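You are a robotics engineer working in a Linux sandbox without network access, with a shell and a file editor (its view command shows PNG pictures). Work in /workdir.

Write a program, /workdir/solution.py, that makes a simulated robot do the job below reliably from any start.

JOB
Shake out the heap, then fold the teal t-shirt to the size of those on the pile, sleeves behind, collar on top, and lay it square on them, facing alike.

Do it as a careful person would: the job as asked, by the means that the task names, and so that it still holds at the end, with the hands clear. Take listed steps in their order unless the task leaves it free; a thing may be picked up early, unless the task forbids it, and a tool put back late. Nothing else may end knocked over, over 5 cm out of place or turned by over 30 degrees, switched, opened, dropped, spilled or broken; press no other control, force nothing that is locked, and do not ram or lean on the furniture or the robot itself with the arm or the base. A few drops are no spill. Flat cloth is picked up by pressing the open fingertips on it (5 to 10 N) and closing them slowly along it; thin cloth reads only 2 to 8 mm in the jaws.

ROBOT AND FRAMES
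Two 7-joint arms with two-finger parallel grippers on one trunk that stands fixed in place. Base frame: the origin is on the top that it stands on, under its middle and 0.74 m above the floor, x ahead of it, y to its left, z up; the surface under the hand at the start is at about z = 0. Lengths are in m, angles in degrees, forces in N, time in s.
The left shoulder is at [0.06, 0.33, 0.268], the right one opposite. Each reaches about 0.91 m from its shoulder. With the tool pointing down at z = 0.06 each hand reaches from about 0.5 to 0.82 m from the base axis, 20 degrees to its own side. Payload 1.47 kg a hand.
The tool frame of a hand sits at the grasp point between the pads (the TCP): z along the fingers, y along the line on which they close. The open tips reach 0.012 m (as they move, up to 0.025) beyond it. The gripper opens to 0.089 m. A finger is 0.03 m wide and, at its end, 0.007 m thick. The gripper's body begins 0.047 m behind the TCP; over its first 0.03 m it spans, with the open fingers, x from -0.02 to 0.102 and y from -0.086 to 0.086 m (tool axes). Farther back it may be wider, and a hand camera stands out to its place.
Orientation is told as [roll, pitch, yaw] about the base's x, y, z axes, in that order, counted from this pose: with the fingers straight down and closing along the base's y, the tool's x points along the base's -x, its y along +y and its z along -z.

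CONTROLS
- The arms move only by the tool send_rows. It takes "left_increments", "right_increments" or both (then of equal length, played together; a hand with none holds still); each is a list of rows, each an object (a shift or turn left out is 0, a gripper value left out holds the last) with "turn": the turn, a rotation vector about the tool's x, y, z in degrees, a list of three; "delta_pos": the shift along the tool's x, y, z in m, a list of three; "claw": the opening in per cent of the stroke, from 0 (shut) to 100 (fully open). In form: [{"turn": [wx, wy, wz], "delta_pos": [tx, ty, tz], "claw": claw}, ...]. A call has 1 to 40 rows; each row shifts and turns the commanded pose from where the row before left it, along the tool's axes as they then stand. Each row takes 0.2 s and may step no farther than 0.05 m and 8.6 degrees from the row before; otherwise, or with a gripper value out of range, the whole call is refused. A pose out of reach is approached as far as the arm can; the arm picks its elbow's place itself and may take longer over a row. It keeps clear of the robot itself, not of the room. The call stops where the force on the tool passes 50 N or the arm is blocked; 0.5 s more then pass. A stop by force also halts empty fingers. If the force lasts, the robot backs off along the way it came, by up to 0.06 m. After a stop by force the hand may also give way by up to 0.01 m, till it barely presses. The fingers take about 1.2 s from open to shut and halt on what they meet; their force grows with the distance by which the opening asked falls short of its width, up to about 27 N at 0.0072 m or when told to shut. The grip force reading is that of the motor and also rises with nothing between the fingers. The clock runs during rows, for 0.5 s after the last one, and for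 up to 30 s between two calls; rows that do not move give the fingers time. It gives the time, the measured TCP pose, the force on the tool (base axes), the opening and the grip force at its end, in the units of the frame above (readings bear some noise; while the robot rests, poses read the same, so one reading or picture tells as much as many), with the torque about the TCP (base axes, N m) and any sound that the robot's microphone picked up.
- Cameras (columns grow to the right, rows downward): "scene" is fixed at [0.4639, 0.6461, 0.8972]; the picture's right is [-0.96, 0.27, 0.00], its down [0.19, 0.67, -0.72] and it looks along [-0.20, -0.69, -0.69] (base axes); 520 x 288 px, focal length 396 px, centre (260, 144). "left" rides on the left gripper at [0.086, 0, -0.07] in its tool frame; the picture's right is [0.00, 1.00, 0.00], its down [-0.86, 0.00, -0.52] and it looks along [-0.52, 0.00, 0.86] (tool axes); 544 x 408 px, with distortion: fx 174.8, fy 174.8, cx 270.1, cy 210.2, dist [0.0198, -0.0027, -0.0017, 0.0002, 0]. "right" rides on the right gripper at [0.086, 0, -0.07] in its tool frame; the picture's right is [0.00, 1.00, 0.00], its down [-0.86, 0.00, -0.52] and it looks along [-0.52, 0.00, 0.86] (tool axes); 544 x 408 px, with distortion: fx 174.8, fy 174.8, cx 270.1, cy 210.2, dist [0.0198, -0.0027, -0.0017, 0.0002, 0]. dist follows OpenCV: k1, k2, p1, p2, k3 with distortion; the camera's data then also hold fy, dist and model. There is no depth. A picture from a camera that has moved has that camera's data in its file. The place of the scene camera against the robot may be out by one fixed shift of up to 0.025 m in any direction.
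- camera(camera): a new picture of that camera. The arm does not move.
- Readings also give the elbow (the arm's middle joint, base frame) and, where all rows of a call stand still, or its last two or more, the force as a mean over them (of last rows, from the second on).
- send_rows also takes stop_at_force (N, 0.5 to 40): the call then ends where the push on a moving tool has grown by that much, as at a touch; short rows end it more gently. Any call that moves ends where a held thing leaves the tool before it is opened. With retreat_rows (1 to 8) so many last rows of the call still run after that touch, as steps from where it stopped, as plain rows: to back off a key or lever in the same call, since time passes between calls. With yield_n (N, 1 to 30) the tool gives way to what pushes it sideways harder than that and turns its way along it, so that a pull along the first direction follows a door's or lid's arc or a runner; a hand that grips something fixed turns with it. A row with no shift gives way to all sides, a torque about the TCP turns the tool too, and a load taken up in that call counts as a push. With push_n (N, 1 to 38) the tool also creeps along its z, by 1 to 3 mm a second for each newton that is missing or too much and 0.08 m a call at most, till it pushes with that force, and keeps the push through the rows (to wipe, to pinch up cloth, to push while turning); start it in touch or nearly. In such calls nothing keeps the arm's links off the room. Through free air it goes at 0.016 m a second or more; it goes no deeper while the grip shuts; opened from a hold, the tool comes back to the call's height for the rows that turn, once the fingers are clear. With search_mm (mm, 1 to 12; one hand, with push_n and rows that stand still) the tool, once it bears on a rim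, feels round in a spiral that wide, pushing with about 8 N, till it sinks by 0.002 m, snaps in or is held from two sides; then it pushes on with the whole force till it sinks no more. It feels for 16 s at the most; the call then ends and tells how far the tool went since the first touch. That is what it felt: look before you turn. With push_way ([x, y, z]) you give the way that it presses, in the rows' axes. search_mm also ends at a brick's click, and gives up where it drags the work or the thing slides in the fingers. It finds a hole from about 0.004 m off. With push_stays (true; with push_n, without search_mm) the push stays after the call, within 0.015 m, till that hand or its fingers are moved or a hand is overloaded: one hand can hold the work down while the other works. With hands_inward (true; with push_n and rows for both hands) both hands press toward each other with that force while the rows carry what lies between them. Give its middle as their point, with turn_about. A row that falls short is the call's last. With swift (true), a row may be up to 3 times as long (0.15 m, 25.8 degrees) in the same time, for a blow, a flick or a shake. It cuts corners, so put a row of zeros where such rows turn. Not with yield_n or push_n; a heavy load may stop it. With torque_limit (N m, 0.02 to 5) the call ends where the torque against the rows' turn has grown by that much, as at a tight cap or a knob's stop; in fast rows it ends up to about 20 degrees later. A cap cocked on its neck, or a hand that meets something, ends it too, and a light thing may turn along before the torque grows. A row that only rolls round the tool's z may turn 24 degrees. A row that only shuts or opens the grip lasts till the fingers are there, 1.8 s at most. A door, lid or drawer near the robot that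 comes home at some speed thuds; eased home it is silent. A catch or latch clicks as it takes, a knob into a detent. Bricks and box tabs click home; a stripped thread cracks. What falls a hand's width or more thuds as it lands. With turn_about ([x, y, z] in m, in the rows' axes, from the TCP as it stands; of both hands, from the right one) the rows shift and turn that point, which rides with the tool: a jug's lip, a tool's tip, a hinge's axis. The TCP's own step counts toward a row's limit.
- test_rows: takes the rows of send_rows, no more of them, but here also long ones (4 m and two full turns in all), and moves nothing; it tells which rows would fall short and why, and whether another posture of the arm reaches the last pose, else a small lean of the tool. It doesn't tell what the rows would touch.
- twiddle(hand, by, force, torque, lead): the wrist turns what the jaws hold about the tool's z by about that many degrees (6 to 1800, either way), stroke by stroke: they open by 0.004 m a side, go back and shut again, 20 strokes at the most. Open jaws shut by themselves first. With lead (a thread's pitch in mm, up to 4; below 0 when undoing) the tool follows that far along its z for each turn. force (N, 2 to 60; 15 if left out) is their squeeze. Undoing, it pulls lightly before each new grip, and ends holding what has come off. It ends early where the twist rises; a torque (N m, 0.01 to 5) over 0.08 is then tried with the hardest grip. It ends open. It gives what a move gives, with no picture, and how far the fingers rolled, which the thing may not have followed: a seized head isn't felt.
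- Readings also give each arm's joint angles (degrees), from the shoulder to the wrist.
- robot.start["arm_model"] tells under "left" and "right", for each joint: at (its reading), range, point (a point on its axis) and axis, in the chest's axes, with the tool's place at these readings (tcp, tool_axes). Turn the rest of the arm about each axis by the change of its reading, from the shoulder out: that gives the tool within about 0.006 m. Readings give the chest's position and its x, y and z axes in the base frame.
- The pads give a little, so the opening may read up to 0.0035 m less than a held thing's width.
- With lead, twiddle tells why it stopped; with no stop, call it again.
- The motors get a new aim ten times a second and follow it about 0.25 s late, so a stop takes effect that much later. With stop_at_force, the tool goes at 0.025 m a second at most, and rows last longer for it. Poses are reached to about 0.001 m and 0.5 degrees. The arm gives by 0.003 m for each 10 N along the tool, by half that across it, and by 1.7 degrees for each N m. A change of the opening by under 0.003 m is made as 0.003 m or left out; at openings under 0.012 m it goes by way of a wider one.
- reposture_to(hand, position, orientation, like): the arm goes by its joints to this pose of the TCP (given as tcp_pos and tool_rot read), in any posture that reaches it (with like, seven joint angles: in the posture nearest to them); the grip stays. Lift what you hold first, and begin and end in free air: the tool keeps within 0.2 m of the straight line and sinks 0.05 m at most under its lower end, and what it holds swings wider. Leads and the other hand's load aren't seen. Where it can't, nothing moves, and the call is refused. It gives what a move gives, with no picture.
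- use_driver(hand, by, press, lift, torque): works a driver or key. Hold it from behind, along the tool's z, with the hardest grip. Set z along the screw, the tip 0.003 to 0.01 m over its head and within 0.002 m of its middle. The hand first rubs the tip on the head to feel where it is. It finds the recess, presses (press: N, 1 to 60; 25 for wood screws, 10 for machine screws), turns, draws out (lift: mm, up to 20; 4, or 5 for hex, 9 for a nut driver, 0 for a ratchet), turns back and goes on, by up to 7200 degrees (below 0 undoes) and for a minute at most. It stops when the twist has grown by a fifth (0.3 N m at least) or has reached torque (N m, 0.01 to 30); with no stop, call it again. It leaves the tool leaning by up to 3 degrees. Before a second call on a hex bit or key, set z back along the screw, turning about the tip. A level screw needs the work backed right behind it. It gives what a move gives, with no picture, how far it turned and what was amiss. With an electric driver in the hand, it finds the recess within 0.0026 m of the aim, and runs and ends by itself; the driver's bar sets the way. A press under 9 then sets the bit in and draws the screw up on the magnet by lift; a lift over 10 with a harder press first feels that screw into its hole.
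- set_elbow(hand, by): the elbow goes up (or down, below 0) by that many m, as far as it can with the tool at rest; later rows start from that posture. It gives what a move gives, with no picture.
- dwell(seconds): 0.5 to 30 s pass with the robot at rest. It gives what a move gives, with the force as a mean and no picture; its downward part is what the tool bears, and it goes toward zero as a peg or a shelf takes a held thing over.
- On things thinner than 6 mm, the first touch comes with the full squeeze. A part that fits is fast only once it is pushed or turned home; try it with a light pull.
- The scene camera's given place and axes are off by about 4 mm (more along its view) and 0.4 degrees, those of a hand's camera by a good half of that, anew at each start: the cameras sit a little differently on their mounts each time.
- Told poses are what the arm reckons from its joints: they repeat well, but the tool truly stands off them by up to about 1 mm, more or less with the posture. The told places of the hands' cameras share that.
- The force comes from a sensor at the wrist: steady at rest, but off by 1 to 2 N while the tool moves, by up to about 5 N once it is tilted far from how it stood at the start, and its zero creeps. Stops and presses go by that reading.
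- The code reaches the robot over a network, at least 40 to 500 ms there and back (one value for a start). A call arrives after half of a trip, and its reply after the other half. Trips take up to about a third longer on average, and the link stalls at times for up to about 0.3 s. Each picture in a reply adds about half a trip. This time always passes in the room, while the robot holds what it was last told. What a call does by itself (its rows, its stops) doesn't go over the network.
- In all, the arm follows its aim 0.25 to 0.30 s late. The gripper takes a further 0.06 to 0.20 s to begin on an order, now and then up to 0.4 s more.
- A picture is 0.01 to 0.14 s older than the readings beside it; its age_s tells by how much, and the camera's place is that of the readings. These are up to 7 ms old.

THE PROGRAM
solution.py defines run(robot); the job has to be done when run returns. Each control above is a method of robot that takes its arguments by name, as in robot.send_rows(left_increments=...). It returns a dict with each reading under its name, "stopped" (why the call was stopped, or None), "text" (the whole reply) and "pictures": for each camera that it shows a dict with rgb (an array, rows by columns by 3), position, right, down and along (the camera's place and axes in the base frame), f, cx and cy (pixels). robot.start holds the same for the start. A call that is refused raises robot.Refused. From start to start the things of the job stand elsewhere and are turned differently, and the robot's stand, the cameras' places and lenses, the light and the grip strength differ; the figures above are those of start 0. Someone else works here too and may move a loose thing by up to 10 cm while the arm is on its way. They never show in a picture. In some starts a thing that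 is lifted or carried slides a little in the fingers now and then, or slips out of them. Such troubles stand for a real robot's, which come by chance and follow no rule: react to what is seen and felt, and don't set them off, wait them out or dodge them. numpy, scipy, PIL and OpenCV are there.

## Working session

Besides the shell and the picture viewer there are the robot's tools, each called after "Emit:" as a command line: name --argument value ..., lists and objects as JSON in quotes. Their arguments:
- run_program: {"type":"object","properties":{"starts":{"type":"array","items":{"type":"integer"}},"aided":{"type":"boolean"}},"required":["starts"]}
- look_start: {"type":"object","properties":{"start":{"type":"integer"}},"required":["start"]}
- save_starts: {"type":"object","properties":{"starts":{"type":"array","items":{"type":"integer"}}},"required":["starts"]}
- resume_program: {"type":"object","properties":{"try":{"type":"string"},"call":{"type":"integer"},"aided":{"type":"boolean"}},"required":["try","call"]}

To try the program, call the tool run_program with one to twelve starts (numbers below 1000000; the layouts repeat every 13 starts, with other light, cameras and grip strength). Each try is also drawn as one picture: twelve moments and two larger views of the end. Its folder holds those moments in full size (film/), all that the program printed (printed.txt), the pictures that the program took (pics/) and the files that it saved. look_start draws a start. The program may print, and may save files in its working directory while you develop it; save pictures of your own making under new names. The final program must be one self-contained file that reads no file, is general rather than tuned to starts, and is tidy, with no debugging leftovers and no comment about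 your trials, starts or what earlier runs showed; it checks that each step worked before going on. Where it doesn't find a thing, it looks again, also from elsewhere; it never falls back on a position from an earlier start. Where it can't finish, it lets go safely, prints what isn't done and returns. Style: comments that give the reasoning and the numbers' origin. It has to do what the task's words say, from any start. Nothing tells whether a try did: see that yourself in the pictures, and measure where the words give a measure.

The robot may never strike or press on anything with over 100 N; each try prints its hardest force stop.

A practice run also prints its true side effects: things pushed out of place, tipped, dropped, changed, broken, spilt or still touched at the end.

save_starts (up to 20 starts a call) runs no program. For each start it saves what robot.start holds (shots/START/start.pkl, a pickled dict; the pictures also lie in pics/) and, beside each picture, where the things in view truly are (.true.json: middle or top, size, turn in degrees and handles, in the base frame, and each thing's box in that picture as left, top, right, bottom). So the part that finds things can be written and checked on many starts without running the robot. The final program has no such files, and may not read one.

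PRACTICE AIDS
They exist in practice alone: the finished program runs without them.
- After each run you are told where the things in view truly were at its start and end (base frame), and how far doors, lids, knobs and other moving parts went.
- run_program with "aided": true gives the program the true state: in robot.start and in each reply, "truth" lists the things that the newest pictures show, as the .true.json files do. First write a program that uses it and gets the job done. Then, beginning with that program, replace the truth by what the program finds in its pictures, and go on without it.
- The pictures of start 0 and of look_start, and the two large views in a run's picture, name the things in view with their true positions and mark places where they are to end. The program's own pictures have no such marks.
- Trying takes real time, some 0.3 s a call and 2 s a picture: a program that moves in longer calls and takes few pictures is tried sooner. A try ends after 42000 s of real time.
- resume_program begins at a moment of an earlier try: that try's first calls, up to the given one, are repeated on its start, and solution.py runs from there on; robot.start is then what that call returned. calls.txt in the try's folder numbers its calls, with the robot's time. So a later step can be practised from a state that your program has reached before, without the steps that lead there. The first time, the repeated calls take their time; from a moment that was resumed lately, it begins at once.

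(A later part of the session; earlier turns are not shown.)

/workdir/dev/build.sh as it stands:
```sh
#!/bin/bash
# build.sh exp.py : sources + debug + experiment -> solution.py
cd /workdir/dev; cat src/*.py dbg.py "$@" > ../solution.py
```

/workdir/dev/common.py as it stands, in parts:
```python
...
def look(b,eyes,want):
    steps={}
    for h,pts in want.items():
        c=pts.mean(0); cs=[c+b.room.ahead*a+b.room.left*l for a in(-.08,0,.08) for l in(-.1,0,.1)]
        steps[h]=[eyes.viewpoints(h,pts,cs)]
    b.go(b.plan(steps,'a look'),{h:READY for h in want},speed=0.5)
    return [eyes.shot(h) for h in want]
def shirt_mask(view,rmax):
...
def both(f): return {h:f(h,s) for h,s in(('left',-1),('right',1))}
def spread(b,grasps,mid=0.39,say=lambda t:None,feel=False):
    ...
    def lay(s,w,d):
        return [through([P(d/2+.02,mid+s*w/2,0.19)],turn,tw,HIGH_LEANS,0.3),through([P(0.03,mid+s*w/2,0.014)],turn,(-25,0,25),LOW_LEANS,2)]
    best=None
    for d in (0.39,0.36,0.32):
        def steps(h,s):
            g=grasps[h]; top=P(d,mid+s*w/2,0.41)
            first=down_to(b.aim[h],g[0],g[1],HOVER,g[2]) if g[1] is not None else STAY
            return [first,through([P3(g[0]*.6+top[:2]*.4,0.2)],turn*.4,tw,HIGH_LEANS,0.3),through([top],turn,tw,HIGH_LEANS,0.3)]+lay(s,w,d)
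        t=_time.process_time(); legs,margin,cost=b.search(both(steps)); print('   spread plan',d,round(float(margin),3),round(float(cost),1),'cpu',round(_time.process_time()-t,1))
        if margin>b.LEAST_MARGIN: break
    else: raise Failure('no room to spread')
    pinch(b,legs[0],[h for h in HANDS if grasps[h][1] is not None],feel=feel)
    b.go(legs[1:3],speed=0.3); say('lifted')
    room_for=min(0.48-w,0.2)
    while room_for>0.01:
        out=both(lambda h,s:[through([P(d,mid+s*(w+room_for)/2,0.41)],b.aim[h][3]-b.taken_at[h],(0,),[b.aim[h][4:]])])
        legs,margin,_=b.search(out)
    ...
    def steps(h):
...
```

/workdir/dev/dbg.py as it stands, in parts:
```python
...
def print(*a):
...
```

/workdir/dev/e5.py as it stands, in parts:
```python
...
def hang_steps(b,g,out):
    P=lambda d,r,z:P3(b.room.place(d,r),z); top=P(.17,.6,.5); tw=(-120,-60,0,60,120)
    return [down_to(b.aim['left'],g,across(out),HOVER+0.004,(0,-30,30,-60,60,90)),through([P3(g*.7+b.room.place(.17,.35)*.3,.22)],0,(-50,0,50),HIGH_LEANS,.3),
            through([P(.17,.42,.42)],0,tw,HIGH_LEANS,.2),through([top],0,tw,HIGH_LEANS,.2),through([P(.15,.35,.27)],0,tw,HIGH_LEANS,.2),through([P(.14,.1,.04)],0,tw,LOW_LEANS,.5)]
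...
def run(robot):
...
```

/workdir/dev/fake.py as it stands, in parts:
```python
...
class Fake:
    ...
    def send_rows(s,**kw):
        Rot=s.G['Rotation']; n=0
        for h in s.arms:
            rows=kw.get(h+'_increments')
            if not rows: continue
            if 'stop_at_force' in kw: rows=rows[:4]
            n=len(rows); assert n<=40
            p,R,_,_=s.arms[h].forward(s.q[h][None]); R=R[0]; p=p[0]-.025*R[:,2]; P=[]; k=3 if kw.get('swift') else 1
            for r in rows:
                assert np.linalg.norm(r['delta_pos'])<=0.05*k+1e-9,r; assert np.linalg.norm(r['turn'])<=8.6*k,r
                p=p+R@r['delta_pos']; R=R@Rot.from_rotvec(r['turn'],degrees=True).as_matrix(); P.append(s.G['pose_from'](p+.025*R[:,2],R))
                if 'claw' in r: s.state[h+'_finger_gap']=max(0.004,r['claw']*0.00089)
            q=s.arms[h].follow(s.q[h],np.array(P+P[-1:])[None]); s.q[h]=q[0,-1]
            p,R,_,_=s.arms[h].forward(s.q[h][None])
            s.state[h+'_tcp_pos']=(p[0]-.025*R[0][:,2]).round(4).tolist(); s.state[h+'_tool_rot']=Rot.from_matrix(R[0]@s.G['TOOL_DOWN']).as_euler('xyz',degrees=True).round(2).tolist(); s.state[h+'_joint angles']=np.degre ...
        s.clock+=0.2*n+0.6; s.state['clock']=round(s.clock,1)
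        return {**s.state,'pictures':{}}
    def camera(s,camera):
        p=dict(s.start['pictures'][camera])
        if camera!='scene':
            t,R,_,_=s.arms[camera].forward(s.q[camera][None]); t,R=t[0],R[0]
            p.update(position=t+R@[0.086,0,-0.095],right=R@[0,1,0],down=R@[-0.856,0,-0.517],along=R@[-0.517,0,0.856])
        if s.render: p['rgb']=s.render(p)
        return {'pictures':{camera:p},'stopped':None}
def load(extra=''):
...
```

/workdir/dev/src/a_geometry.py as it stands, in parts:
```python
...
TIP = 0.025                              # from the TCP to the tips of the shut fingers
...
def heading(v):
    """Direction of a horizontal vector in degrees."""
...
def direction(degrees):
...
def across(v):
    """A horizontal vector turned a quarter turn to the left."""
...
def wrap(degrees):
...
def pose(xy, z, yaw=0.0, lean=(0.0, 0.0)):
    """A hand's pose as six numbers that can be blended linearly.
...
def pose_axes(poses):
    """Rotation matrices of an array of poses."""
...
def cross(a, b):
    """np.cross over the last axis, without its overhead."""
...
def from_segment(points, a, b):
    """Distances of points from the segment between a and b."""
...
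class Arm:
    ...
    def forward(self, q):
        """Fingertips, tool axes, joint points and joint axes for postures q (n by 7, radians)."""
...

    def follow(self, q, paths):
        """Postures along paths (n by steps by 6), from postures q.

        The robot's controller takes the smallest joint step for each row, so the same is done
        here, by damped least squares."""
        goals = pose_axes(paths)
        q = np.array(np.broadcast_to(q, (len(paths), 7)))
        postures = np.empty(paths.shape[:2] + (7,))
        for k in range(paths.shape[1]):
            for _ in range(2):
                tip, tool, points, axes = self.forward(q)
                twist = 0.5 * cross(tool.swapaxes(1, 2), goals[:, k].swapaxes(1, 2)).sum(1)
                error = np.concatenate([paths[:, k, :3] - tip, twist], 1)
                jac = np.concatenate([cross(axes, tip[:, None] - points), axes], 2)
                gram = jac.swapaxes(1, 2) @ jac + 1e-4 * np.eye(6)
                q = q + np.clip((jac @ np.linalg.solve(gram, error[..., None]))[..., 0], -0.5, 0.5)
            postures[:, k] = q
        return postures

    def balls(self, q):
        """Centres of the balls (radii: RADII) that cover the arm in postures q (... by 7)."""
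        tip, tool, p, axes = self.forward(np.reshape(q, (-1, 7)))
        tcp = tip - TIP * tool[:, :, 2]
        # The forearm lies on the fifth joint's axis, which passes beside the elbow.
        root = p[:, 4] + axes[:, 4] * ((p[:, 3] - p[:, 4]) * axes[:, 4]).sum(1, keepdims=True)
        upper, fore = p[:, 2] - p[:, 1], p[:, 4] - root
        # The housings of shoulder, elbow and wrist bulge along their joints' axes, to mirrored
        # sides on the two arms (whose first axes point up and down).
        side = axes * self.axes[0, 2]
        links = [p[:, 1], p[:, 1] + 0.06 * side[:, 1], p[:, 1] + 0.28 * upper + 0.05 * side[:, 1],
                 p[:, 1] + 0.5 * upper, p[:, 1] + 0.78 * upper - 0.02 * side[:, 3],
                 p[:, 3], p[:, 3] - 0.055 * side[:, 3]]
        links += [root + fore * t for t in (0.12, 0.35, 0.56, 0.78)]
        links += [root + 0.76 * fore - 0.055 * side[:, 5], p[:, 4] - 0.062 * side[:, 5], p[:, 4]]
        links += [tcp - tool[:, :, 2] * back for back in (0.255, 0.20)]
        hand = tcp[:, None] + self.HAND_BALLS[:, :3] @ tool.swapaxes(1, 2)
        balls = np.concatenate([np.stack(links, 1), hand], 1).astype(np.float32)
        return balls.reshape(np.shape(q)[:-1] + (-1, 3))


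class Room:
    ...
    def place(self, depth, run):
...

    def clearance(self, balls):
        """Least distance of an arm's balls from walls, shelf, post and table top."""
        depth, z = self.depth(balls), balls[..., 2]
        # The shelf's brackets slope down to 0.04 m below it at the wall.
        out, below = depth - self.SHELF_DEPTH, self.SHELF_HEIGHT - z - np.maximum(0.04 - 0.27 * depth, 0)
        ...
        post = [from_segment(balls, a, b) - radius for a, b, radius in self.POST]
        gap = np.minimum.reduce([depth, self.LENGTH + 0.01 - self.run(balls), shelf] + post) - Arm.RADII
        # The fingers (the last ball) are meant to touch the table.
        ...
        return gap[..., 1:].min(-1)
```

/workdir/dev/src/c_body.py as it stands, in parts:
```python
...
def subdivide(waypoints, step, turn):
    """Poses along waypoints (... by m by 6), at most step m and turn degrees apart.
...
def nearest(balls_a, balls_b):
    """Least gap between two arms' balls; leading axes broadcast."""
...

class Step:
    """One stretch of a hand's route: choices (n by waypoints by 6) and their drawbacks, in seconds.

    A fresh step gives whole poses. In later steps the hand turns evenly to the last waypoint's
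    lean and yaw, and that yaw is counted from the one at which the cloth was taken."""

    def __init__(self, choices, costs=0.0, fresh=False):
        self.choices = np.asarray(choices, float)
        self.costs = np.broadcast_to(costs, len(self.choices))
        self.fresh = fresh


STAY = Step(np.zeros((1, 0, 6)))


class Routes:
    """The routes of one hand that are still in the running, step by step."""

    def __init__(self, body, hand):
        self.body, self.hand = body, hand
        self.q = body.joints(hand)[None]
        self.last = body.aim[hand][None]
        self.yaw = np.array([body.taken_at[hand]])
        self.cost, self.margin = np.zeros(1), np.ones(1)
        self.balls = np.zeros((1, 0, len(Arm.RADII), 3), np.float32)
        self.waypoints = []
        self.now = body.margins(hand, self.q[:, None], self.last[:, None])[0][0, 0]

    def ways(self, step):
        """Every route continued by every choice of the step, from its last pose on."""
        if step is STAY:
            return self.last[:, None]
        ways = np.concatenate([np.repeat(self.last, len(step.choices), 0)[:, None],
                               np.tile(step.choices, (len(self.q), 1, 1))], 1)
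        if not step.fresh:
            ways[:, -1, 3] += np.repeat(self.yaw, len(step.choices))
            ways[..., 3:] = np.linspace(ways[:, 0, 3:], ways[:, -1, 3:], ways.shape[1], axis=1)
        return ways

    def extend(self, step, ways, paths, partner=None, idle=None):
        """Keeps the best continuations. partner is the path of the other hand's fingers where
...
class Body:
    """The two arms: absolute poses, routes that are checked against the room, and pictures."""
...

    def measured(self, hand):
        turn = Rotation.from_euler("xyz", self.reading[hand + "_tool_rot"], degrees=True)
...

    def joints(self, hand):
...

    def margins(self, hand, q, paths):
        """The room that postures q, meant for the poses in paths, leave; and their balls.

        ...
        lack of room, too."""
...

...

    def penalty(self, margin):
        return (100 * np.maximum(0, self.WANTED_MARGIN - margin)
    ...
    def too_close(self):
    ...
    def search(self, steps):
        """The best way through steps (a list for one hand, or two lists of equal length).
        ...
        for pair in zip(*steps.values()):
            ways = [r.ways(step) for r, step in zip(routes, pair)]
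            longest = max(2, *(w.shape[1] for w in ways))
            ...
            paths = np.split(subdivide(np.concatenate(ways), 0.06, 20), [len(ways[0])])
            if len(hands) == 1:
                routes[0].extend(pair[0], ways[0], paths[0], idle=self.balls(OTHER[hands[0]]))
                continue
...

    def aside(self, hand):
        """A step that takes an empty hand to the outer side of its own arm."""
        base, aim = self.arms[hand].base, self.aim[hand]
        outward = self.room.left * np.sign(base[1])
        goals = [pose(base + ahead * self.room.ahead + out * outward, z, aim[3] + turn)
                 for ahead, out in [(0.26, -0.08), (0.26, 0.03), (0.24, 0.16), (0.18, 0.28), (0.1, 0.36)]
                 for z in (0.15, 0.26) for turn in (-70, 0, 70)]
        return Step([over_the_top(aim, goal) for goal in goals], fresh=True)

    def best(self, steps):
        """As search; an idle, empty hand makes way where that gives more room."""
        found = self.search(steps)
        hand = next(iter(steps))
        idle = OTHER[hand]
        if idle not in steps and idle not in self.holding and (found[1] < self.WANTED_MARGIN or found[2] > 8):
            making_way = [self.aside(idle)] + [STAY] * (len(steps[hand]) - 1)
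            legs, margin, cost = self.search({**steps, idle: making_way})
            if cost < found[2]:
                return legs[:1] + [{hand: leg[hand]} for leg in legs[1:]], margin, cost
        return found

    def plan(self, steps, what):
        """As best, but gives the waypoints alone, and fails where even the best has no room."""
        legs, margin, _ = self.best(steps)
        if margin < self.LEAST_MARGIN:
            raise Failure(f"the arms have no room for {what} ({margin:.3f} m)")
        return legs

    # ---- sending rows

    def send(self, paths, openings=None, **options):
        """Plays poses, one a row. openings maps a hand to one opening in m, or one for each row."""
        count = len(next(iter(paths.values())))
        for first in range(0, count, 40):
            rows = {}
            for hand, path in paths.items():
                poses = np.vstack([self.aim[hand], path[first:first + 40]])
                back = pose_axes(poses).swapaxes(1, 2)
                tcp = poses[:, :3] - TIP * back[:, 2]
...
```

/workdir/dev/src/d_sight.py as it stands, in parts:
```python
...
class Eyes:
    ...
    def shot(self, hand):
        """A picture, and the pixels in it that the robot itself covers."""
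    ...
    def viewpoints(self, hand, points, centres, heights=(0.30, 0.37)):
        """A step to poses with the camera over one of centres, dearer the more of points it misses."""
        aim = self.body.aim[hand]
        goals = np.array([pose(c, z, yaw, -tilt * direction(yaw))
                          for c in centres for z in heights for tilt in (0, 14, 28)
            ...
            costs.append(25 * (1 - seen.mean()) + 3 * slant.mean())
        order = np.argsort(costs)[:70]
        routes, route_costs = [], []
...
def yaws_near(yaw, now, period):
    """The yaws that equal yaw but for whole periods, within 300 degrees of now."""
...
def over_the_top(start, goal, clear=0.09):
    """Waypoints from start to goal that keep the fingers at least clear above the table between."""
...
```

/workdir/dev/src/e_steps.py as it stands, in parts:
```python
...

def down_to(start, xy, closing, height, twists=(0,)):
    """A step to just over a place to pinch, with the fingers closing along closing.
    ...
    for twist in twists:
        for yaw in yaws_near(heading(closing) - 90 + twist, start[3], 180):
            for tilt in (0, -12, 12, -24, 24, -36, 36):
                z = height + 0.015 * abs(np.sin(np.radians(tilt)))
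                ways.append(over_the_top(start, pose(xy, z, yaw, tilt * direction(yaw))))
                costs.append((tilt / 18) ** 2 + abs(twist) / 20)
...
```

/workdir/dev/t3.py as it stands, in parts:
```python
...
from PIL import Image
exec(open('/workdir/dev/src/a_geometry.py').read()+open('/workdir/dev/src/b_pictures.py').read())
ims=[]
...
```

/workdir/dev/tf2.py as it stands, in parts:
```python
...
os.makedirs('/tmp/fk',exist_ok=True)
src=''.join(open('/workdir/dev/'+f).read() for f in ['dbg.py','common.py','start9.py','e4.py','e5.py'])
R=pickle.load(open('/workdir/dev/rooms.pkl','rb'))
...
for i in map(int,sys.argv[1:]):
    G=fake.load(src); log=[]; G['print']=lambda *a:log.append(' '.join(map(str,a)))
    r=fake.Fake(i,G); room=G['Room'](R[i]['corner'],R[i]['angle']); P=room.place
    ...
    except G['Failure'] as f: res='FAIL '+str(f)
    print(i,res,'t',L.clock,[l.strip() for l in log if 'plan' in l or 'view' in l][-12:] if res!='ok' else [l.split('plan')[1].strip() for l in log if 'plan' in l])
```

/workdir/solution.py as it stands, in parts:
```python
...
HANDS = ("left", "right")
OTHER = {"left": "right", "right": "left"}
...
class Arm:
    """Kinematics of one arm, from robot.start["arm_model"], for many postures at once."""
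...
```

```bash
cd /workdir/dev; cat > why.py <<'E'
def why(b,legs):
    hands=list(legs[0]); ways={h:b.aim[h][None] for h in hands}
    for leg in legs:
        n=len(next(iter(leg.values()))); ways={h:np.vstack([w,leg[h] if h in leg else w[[-1]*n]]) for h,w in ways.items()}
    paths=subdivide(np.array(list(ways.values())),0.04,12); B={}; out=[]
    for h,p in zip(hands,paths):
        arm=b.arms[h]; q=arm.follow(b.joints(h),p[None])[0]; balls=B[h]=arm.balls(q); room=b.room; R=Arm.RADII
        depth,z=room.depth(balls),balls[...,2]; o,be=depth-room.SHELF_DEPTH,room.SHELF_HEIGHT-z-np.maximum(.04-.27*depth,0)
        T={'wall':depth-R,'side':1.2-room.run(balls)-R,'shelf':np.where((o>0)&(be>0),np.hypot(o,be),np.maximum(o,be))-R,
           'post':np.min([from_segment(balls,a,c)-r for a,c,r in room.POST],0)-R,'table':(z-R+.01)[:,:-1],
           'lim':.002*(np.degrees(np.minimum(q-arm.limits[:,0],arm.limits[:,1]-q))-4),'elbow':.002*(np.degrees(q[:,3:4])-34),
           'own':(from_segment(balls,[*arm.base,0],[*arm.base,.3])-.07-R)[:,Arm.WRIST:],'other':from_segment(balls,[*b.arms[OTHER[h]].base,0],[*b.arms[OTHER[h]].base,.3])-.065-R,
           'short':.03-10*np.linalg.norm(arm.forward(q)[0]-p[:,:3],axis=1)[:,None]}
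        for k,t in T.items():
            if t.min()<0.008:
                i,j=np.unravel_index(t.argmin(),t.shape); out.append(f"{h} {k}[{j}] {t.min():.3f} at {i}/{len(p)} d{room.depth(p[i]):.2f} r{room.run(p[i]):.2f} z{p[i,2]:.2f} yaw{p[i,3]:.0f} lean{p[i,4:].round()} q{np.degrees(q[i]).round().astype(int).tolist()}")
    for h in HANDS:
        if h not in B: B[h]=b.balls(h)
    n=nearest(B['left'],B['right'])
    if n.min()<0.008: out.append(f'arms {n.min():.3f} at {n.argmin()}/{len(n)}')
    return out
_search=Body.search
def _s(self,steps):
    r=_search(self,steps)
    if r[1]<0.0: print('  WHY',round(float(r[1]),3),'\n      '.join(why(self,r[0])))
    return r
Body.search=_s
E
sed -i "s/'dbg.py','common.py'/'dbg.py','why.py','common.py'/" tf2.py
python3 - <<'E'
s=open('/workdir/dev/tf2.py').read()
s=s[:s.index("    print(i,res")]+"    print(i,res,'t',L.clock)\n    if res!='ok': print('\\n'.join([l for l in log if 'WHY' in l][-2:]))\n"
open('/workdir/dev/tf2.py','w').write(s)
E
(python3 tf2.py 0 2 3 4 > /tmp/a.txt 2>&1 & python3 tf2.py 5 6 10 1 > /tmp/b.txt 2>&1; wait); cat /tmp/a.txt /tmp/b.txt | cut -c1-220
```

```text
0 FAIL the arms have no room for a look (-0.002 m) t 32.8
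  WHY -0.002 left short[0] -0.003 at 0/9 d0.03 r0.18 z0.05 yaw103 lean[30.  0.] q[-89, -21, 125, 147, 49, -4, -84]
      right short[0] -0.018 at 2/9 d0.05 r0.61 z0.12 yaw260 lean[ 27. -22.] q[-9, -29, 35, 164, -32, 27, -29]
2 FAIL the arms have no room for a look (-0.138 m) t 33.6
  WHY -0.138 right wall[19] 0.007 at 1/15 d0.03 r0.60 z0.09 yaw270 lean[30.  0.] q[-29, -12, 43, 159, -37, -3, -37]
      right short[0] -0.150 at 1/15 d0.03 r0.60 z0.09 yaw270 lean[30.  0.] q[-29, -12, 43, 159, -37, -3, -37]
3 FAIL the arms have no room for a look (-0.004 m) t 0
  WHY -0.004 left shelf[7] -0.004 at 2/27 d0.08 r0.50 z0.19 yaw32 lean[-1.  3.] q[36, 13, 10, 103, -4, 67, -101]
4 FAIL no room to spread t 17.6
  WHY -0.168 left post[13] -0.007 at 17/44 d0.23 r0.13 z0.20 yaw103 lean[60. 60.] q[101, 35, -20, 144, 132, -79, -131]
      left lim[6] -0.168 at 0/44 d0.14 r0.10 z0.04 yaw102 lean[0. 0.] q[28, 18, -20, 124, 190, -39, -255]
  WHY -0.168 left post[12] -0.002 at 20/46 d0.21 r0.13 z0.20 yaw143 lean[60. 60.] q[105, 37, -27, 142, 131, -75, -95]
      left lim[6] -0.168 at 0/46 d0.14 r0.10 z0.04 yaw102 lean[0. 0.] q[28, 18, -20, 124, 190, -39, -255]
      right short[0] -0.015 at 45/46 d0.03 r0.59 z0.01 yaw262 lean[ 32. -32.] q[-32, 20, 66, 151, -88, 61, 25]
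5 FAIL the arms have no room for a fold (-0.004 m) t 82.8
  WHY -0.004 right wall[21] -0.004 at 10/24 d0.09 r0.53 z0.12 yaw-212 lean[ 2. -4.] q[27, 46, 39, 73, -32, 74, 100]
  WHY -0.003 right wall[21] -0.003 at 11/29 d0.10 r0.53 z0.13 yaw-214 lean[ 4. 20.] q[6, 33, 48, 105, -23, 36, 97]
6 FAIL the arms have no room for a look (-0.036 m) t 50.8
  WHY -0.036 left lim[6] -0.021 at 14/16 d0.24 r0.28 z0.28 yaw-79 lean[0. 0.] q[-85, 56, 151, 142, -24, 91, -181]
      left short[0] -0.039 at 0/16 d0.03 r0.27 z0.05 yaw-34 lean[30.  0.] q[-96, 20, 110, 158, -99, 24, -111]
10 FAIL the arms have no room for a look (-0.003 m) t 0
  WHY -0.003 left shelf[7] -0.003 at 3/27 d0.09 r0.49 z0.19 yaw43 lean[-1.  4.] q[39, 13, 7, 102, -4, 68, -89]
      right shelf[14] 0.001 at 0/27 d0.23 r0.93 z0.31 yaw4 lean[ 0. -1.] q[-63, -27, 29, 121, 12, 83, 138]
1 FAIL the arms have no room for a fold (-0.697 m) t 92.0
  WHY -0.181 right side[6] -0.179 at 10/19 d0.24 r0.99 z0.15 yaw-158 lean[0. 0.] q[-109, 54, 133, 156, -38, 72, 31]
  WHY -0.697 right lim[6] -0.275 at 17/27 d0.18 r0.46 z0.10 yaw-178 lean[42. 42.] q[56, 74, -126, -52, -117, -50, 308]
      right elbow[0] -0.174 at 18/27 d0.20 r0.46 z0.10 yaw-176 lean[33. 42.] q[52, 71, -120, -53, -106, -48, 297]
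      right short[0] -1.168 at 9/27 d0.04 r0.46 z0.09 yaw-158 lean[33. 13.] q[75, 81, -105, 29, -93, -83, 212]
```

```bash
cd /workdir/dev; python3 - <<'E'
p='src/a_geometry.py'; s=open(p).read()
a=s.index("    def follow("); b=s.index("    def balls(")
s=s[:a]+'''    def correction(self, q, places, axes):
        """The smallest joint step toward fingertip places and tool axes, by damped least
        squares, and the Jacobians it rests on."""
        tip, tool, points, joint_axes = self.forward(q)
        twist = 0.5 * cross(tool.swapaxes(1, 2), axes.swapaxes(1, 2)).sum(1)
        error = np.concatenate([places - tip, twist], 1)
        jac = np.concatenate([cross(joint_axes, tip[:, None] - points), joint_axes], 2).swapaxes(1, 2)
        gram = jac @ jac.swapaxes(1, 2)
        step = jac.swapaxes(1, 2) @ np.linalg.solve(gram + 1e-4 * np.eye(6), error[..., None])
        return np.clip(step[..., 0], -0.5, 0.5), jac

    def follow(self, q, paths):
        """Postures along paths (n by steps by 6) from postures q, and how nimble each is.

        The robot's controller takes the smallest joint step for each row, so the same is done
        here. Nimbleness is about 0.1 in an easy posture and 0 in a singular one."""
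        goals = pose_axes(paths)
        q = np.array(np.broadcast_to(q, (len(paths), 7)))
        postures, nimble = np.empty(paths.shape[:2] + (7,)), np.empty(paths.shape[:2])
        for k in range(paths.shape[1]):
            for _ in range(2):
                step, jac = self.correction(q, paths[:, k, :3], goals[:, k])
                q = q + step
            postures[:, k] = q
            nimble[:, k] = np.sqrt(np.abs(np.linalg.det(jac @ jac.swapaxes(1, 2))))
        return postures, nimble

    def untwisting(self, q):
        """Postures that hold the tool still while the third joint goes back toward zero."""
        tip, tool, _, _ = self.forward(q[None])
        postures = [q]
        while abs(q[2]) > 0.06 and len(postures) < 40:
            free = np.linalg.svd(self.correction(q[None], tip, tool)[1][0])[2][-1]
            if abs(free[2]) < 0.1:
                break
            q = q - 0.12 * free * np.sign(free[2] * q[2])
            for _ in range(2):
                q = q + self.correction(q[None], tip, tool)[0][0]
            postures.append(q)
        return np.array(postures)

    def wound(self, q, now, goals, ahead):
        """The yaws of goals, wound by whole turns so that the last joint stays off its stop.

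        From posture q at pose now, that joint makes up for the arm's swing about its base."""
        def swing(poses):
            rel = poses[..., :2] - self.base
            return np.degrees(np.arctan2(rel @ across(ahead), rel @ ahead))

        sense = np.sign(self.axes[6] @ self.tool[:, 2])
        middle = now[..., 3] + sense * np.degrees(q[..., 6]) + swing(goals) - swing(now)
        return middle + wrap(goals[..., 3] - middle)

'''+s[b:]
s=s.replace('''    def clearance(self, balls):
        """Least distance of an arm's balls from walls, shelf, post and table top."""''','''    def clearance(self, balls, radii):
        """Distances of balls from the nearest of walls, shelf and post."""''')
a=s.index("        gap = np.minimum.reduce([depth")
s=s[:a]+"        return np.minimum.reduce([depth, self.LENGTH + 0.01 - self.run(balls), shelf] + post) - radii\n"
open(p,'w').write(s)

p='src/c_body.py'; s=open(p).read()
a=s.index("class Step:"); b=s.index("    def measured(")
s=s[:a]+'''class Step:
    """One stretch of a hand's route: its choices and their drawbacks, in seconds.

    A fresh step takes an empty hand, over the top, to one of the poses in choices (n by 6).
    In later steps (n by waypoints by 6) the hand turns evenly to the last waypoint's lean and
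    yaw, and that yaw is counted from the one at which the cloth was taken."""

    def __init__(self, choices, costs=0.0, fresh=False):
        self.choices = np.asarray(choices, float)
        self.costs = np.broadcast_to(costs, len(self.choices))
        self.fresh = fresh


STAY = Step(np.zeros((1, 0, 6)))
CLEAR = 0.09      # the height at which empty fingers travel, above the heap's rim and the pile


class Routes:
    """The routes of one hand that are still in the running, step by step."""

    def __init__(self, body, hand):
        self.body, self.hand, self.arm = body, hand, body.arms[hand]
        self.q = body.joints(hand)[None]
        self.last = body.aim[hand][None]
        self.yaw = np.array([body.taken_at[hand]])
        self.cost, self.margin = np.zeros(1), np.ones(1)
        self.balls = np.zeros((1, 0, len(Arm.RADII), 3), np.float32)
        self.waypoints = []
        self.now = body.margins(hand, self.q)[0][0]

    def worth_trying(self, step):
        """The choices that leave the wrist (0.27 m behind the fingertips) in reach and free."""
        ends = step.choices if step.fresh else step.choices[:, -1]
        wrists = ends[:, :3] - 0.27 * pose_axes(ends)[:, :, 2]
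        reach = np.linalg.norm(wrists - self.arm.points[0], axis=1)
        room = np.minimum.reduce([self.body.room.clearance(wrists, 0.045), reach - 0.2, 0.74 - reach])
        return np.flatnonzero(room >= min(0, room.max()))

    def ways(self, step):
        """Every route continued by every choice, from its last pose on; whose continuation
        each is, and what the choice costs."""
        if step is STAY:
            return self.last[:, None], np.arange(len(self.q)), 0
        tried = self.worth_trying(step)
        parent, choice = np.repeat(np.arange(len(self.q)), len(tried)), np.tile(tried, len(self.q))
        last, ends = self.last[parent], step.choices[choice]
        if step.fresh:
            ends[:, 3] = self.arm.wound(self.q[parent], last, ends, self.body.room.ahead)
            ways = np.stack([last, last, ends, ends], 1)
            ways[:, 1:3, 2] = np.maximum(ways[:, 1:3, 2], CLEAR)
        else:
            ways = np.concatenate([last[:, None], ends], 1)
            ways[:, -1, 3] += self.yaw[parent]
            ways[..., 3:] = np.linspace(ways[:, 0, 3:], ways[:, -1, 3:], ways.shape[1], axis=1)
        return ways, parent, step.costs[choice]

    def extend(self, fresh, ways, parent, cost, paths, partner=None, idle=None):
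        """Keeps the best continuations. partner is the path of the other hand's fingers where
        that hand moves too, idle the other arm's balls where it does not."""
        body = self.body
        q, nimble = self.arm.follow(self.q[parent], paths)
        margin, balls = body.margins(self.hand, q)
        short = np.linalg.norm(balls[..., -1, :] + TIP * pose_axes(paths)[..., 2] - paths[..., :3], axis=-1)
        margin = np.minimum(margin, 0.03 - 5 * short)
        # A hand in a tight spot may leave it: the shortfall is forgiven at first, unless it grows.
        fade = body.fade(self.balls.shape[1] + np.arange(paths.shape[1]))
        margin = margin + max(0, body.WANTED_MARGIN - self.now) * fade * (margin > self.now - 0.001)
        if idle is not None:
            margin = np.minimum(margin, nearest(balls, idle) + body.too_close() * fade)
        margin = margin.min(1)
        # Joint travel stands for time. Near a singular posture the joints race and the real
        # arm may go another way than foreseen, so such routes are made dear.
        travel = np.abs(np.diff(np.concatenate([self.q[parent, None], q], 1), axis=1)).max(2).sum(1)
        cost = (cost + self.cost[parent] + body.penalty(margin) + travel / 1.5
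                + 4 * np.maximum(0, 1 - nimble.min(1) / 0.035) ** 2 * 3)
        if partner is not None:
            # Two hands that each keep to their side of the middle between them cannot meet.
            apart = paths[..., :3] - partner
            apart /= np.linalg.norm(apart, axis=-1, keepdims=True) + 1e-9
            near = balls[:, :, Arm.WRIST:] - (paths[..., None, :3] + partner[:, None]) / 2
            side = (np.einsum("ntbi,nti->ntb", near, apart) - Arm.RADII[Arm.WRIST:]).min((1, 2))
            cost += 30 * np.maximum(0, 0.01 - side)
        yaw = ways[:, -1, 3] if fresh else self.yaw[parent]
        # The last joint has a stop, so a grip that looks dear now may be the only one that can
        # go on: the best few of each way to take the cloth are kept.
        order = np.argsort(cost)
        order = order[cost[order] < cost[order[0]] + 50]
        family = np.round(yaw[order] / 90)
        keep = np.concatenate([order[family == f][:max(3, 10 // len(set(family)))] for f in set(family)])
        keep = keep[np.argsort(cost[keep])][:12]
        old = parent[keep]
        self.waypoints = [w[old] for w in self.waypoints] + [ways[keep, 1:]]
        self.balls = np.concatenate([self.balls[old], balls[keep]], 1)
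        self.margin = np.minimum(self.margin[old], margin[keep])
        self.q, self.last, self.yaw, self.cost = q[keep, -1], ways[keep, -1], yaw[keep], cost[keep]


class Body:
    """The two arms: absolute poses, routes that are checked against the room, and pictures."""

    WANTED_MARGIN = 0.02     # more clearance than this earns a route nothing
    LEAST_MARGIN = -0.002    # the balls are a little larger than the links

    def __init__(self, robot):
        self.robot = robot
        self.reading = dict(robot.start)
        chest = np.array(robot.start["chest position"])
        self.arms = {h: Arm(robot.start["arm_model"][h], chest) for h in HANDS}
        self.aim = {h: self.measured(h) for h in HANDS}
        self.taken_at = {h: self.aim[h][3] for h in HANDS}
        self.holding = set()
        self.room = None

'''+s[b:]
a=s.index("    def margins("); b=s.index("    def penalty(")
s=s[:a]+'''    def margins(self, hand, q):
        """The room that postures q leave, and their balls.

        Nearness to a joint's limit counts as lack of room, too: 1 degree as 2 mm."""
        arm = self.arms[hand]
        balls = arm.balls(q)
        spare = np.degrees(np.minimum(q - arm.limits[:, 0], arm.limits[:, 1] - q))
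        spare[..., 3] = np.minimum(spare[..., 3], np.degrees(q[..., 3]) - 30)   # a stretched elbow

        def from_column(base):
            return from_segment(balls, [*base, 0], [*base, 0.30]) - 0.068 - Arm.RADII

        # The fingers (the last ball) are meant to touch the table.
        gaps = [self.room.clearance(balls, Arm.RADII)[..., 1:], (balls[..., 2] - Arm.RADII + 0.01)[..., :-1],
                from_column(arm.base)[..., Arm.WRIST:], from_column(self.arms[OTHER[hand]].base),
                0.002 * (spare - 4)]
        return np.minimum.reduce([g.min(-1) for g in gaps]), balls

'''+s[b:]
a=s.index("            ways = [r.ways(step)"); b=s.index("        if len(hands) == 1:\n            picks")
s=s[:a]+'''            ways, parents, costs = zip(*(r.ways(step) for r, step in zip(routes, pair)))
            longest = max(2, *(w.shape[1] for w in ways))
            ways = [np.pad(w, [(0, 0), (0, longest - w.shape[1]), (0, 0)], "edge") for w in ways]
            paths = np.split(subdivide(np.concatenate(ways), 0.06, 22), [len(ways[0])])
            for i, hand in enumerate(hands):
                other = ({"partner": paths[1 - i][..., :3].mean(0)} if len(hands) == 2
                         else {"idle": self.balls(OTHER[hand])})
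                routes[i].extend(pair[i].fresh, ways[i], parents[i], costs[i], paths[i], **other)
'''+s[b:]
a=s.index("    def aside("); b=s.index("    def plan(")
s=s[:a]+'''    def aside(self, hand):
        """A step that takes an empty hand to an easy place near its own arm."""
        base, aim = self.arms[hand].base, self.aim[hand]
        outward = self.room.left * np.sign(base[1])
        places = [(0.18, -0.28), (0.26, -0.12), (0.26, 0.03), (0.24, 0.16), (0.18, 0.28), (0.1, 0.36)]
        return Step([pose(base + ahead * self.room.ahead + out * outward, z, aim[3] + turn)
                     for ahead, out in places for z in (0.12, 0.24) for turn in (-80, 0, 80)], fresh=True)

    def detour(self, hand):
        """A short first step that gets an empty hand out of an awkward place."""
        aim = self.aim[hand]
        shifts = [0.1 * direction(self.room.angle + d) for d in range(0, 360, 60)]
        return Step([pose(aim[:2] + shift, max(aim[2] + rise, CLEAR), aim[3], aim[4:] * 0.3)
                     for shift in shifts for rise in (-0.06, 0.06)], fresh=True)

    def best(self, steps):
        """As search. Where room is short, an idle, empty hand makes way, and empty hands may
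        set off by a detour; the legs that this adds are joined to the first one."""
        found = self.search(steps)
        first = next(iter(steps))
        idle = OTHER[first]
        tries = []
        if idle not in steps and idle not in self.holding:
            tries.append({**steps, idle: [self.aside(idle)] + [STAY] * (len(steps[first]) - 1)})
        if any(s[0].fresh for s in steps.values()):
            tries += [{h: [self.detour(h) if s[0].fresh else STAY] + s for h, s in t.items()}
                      for t in [steps] + tries]
        for attempt in tries:
            if found[1] > 0.006:
                break
            legs, margin, cost = self.search(attempt)
            if cost < found[2]:
                extra = 1 + len(legs) - len(steps[first])
                start = {h: np.vstack([leg[h] for leg in legs[:extra]]) for h in attempt}
                found = [start] + [{h: leg[h] for h in steps} for leg in legs[extra:]], margin, cost
        return found

'''+s[b:]
s+='''
    def untwist(self, hand):
        """The upper arm's roll creeps over many moves, toward singular postures; this brings it
        back, as far as there is room, with the hand in free air."""
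        now = self.joints(hand)
        if abs(now[2]) < np.radians(40):
            return
        least = min(0.012, self.margins(hand, now[None])[0][0])
        for goal in self.arms[hand].untwisting(now)[:4:-2]:
            margin, balls = self.margins(hand, np.linspace(now, goal, 12))
            if min(margin.min(), nearest(balls, self.balls(OTHER[hand])).min()) >= least:
                break
        else:
            return
        try:
            self.reading.update(self.robot.reposture_to(
                hand=hand, position=self.reading[hand + "_tcp_pos"],
                orientation=self.reading[hand + "_tool_rot"], like=np.degrees(goal).tolist()))
        except self.robot.Refused:
            return      # the arm works on as it stands
        self.aim[hand] = self.measured(hand)
'''
open(p,'w').write(s)

p='src/d_sight.py'; s=open(p).read()
a=s.index("        order = np.argsort(costs)[:70]")
s=s[:a]+'''        order = np.argsort(costs)[:90]
        return Step(goals[order], np.array(costs)[order], fresh=True)
'''
s=s.replace("        aim = self.body.aim[hand]\n","")
open(p,'w').write(s)

p='src/e_steps.py'; s=open(p).read()
s=s.replace("def down_to(start, xy,","def down_to(xy,").replace("for yaw in yaws_near(heading(closing) - 90 + twist, start[3], 180):","for yaw in heading(closing) + twist + np.array([-90, 90]):").replace("over_the_top(start, pose(xy, z, yaw, tilt * direction(yaw)))","pose(xy, z, yaw, tilt * direction(yaw))")
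open(p,'w').write(s)

s=open('common.py').read()
s=s.replace("down_to(b.aim[h],","down_to(").replace("    return [eyes.shot(h) for h in want]","    shots=[eyes.shot(h) for h in want]\n    for h in want: b.untwist(h)\n    return shots")
s=s.replace("legs,margin,cost=b.search(both(steps))","legs,margin,cost=b.best(both(steps))")
open('common.py','w').write(s)
s=open('e5.py').read().replace("down_to(b.aim['left'],","down_to(").replace("tw=(-120,-60,0,60,120)","tw=(-90,0,90)")
open('e5.py','w').write(s)
s=open('why.py').read().replace("q=arm.follow(b.joints(h),p[None])[0];","q,nim=arm.follow(b.joints(h),p[None]); q=q[0];").replace("'short':","'nimble':nim[0][:,None]-.015,'short':")
open('why.py','w').write(s)
s=open('fake.py').read().replace("q=s.arms[h].follow(","q,_=s.arms[h].follow(")
s=s.replace("    def camera(s,camera):","""    def reposture_to(s,hand,position,orientation,like):
        s.q[hand]=np.radians(like); s.state[hand+'_joint angles']=np.round(like,1).tolist(); s.clock+=2; s.state['clock']=round(s.clock,1); s.reposts=getattr(s,'reposts',0)+1
        return {**s.state,'pictures':{}}
    def camera(s,camera):""")
open('fake.py','w').write(s)
s=open('tf2.py').read().replace("print(i,res,'t',L.clock)","print(i,res,'t',L.clock,'reposts',getattr(r,'reposts',0),'cpu',round(time.process_time()-t0),[l.split('plan')[1].split(']')[-1].strip() for l in log if 'plan' in l])").replace("    G=fake.load(src)","    import time; t0=time.process_time(); G=fake.load(src)")
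open('tf2.py','w').write(s)
E
export OMP_NUM_THREADS=1 OPENBLAS_NUM_THREADS=1; (python3 tf2.py 0 2 3 4 7 8 9 > /tmp/a.txt 2>&1 & python3 tf2.py 5 6 10 1 11 12 > /tmp/b.txt 2>&1; wait); cat /tmp/a.txt /tmp/b.txt | cut -c1-220
```

```text
0 ok t 110.2 reposts 2 cpu 6 ['0.021 5.2 cpu 0.7', '0.39 0.007 24.1 cpu 0.7', '0.39 0.015 15.9 cpu 1.0']
2 ok t 109.8 reposts 1 cpu 6 ['0.03 7.0 cpu 0.7', '0.39 0.008 19.4 cpu 0.6', '0.39 0.015 17.5 cpu 0.8']
3 ok t 109.2 reposts 1 cpu 7 ['0.016 16.0 cpu 1.1', '0.39 0.001 18.9 cpu 1.3', '0.39 0.015 19.0 cpu 0.9']
4 ok t 112.4 reposts 1 cpu 6 ['0.016 6.6 cpu 0.7', '0.39 0.005 21.2 cpu 1.3', '0.39 0.012 21.7 cpu 0.9']
7 ok t 109.2 reposts 2 cpu 5 ['0.025 6.6 cpu 0.7', '0.39 0.011 9.9 cpu 0.6', '0.39 0.01 14.8 cpu 0.8']
8 ok t 118.6 reposts 3 cpu 5 ['0.016 15.7 cpu 0.6', '0.39 0.014 15.0 cpu 0.6', '0.39 0.014 17.1 cpu 0.8']
9 ok t 120.6 reposts 3 cpu 5 ['0.013 10.3 cpu 0.6', '0.39 0.006 20.3 cpu 0.6', '0.39 0.011 20.4 cpu 0.8']
5 ok t 110.8 reposts 2 cpu 5 ['0.011 7.3 cpu 0.8', '0.39 0.02 9.3 cpu 0.7', '0.39 0.019 11.2 cpu 0.9']
6 ok t 118.0 reposts 3 cpu 7 ['0.019 6.9 cpu 0.6', '0.39 0.001 14.7 cpu 1.6', '0.39 0.016 16.8 cpu 0.8']
10 ok t 111.0 reposts 2 cpu 6 ['0.008 15.7 cpu 1.0', '0.39 0.0 19.6 cpu 1.4', '0.39 0.015 18.1 cpu 0.8']
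1 ok t 113.0 reposts 2 cpu 5 ['0.014 10.4 cpu 0.8', '0.39 0.013 8.6 cpu 0.6', '0.39 0.016 10.0 cpu 0.7']
11 ok t 116.8 reposts 2 cpu 5 ['0.01 12.5 cpu 0.7', '0.39 0.011 25.0 cpu 0.6', '0.39 0.014 25.0 cpu 0.8']
12 ok t 110.8 reposts 2 cpu 7 ['0.011 9.5 cpu 0.6', '0.39 -0.002 21.9 cpu 1.4', '0.39 0.012 22.2 cpu 1.8']
```

```bash
cd /workdir/dev; ./build.sh why.py common.py start9.py e4.py e5.py; python3 -c "import ast;ast.parse(open('../solution.py').read())"
```

```text
(no output)
```

Emit:
resume_program --try "005_start9" --call 44 --aided true

```text
start 9: the program ran to its end; ended at 101 s after 9 calls; force stops 1, the hardest at 50 N; side effects: child tee is still touched; picture: runs/006_start9/film.png
truly, at the start (base frame, m): teal t-shirt middle [0.115, 0.14, 0.032], its own corners (two of the hem, then the upper outer ends) [[0.12, 0.184, 0.001], [0.145, 0.137, 0.002], [0.139, 0.029, 0.001], [0.057, 0.172, 0.001]], the middle of its top edge [0.116, 0.105, 0.044], 20% lying open; folded teal t-shirt middle [0.303, -0.394, 0.039], turned -67.0 degrees; folded teal t-shirt middle [0.31, -0.387, 0.018], turned -68.0 degrees; display board middle [0.305, -0.391, 0.004], turned -67.0 degrees
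truly, at the end (base frame, m): teal t-shirt middle [0.315, 0.059, 0.009], its own corners (two of the hem, then the upper outer ends) [[0.446, -0.078, 0.01], [0.415, 0.197, 0.024], [0.236, 0.231, 0.008], [0.217, -0.082, 0.02]], the middle of its top edge [0.149, 0.03, 0.002], 65% lying open; folded teal t-shirt middle [0.31, -0.387, 0.018], turned -68.0 degrees; display board middle [0.305, -0.391, 0.004], turned -67.0 degrees; folded teal t-shirt middle [0.303, -0.394, 0.039], turned -67.0 degrees
```

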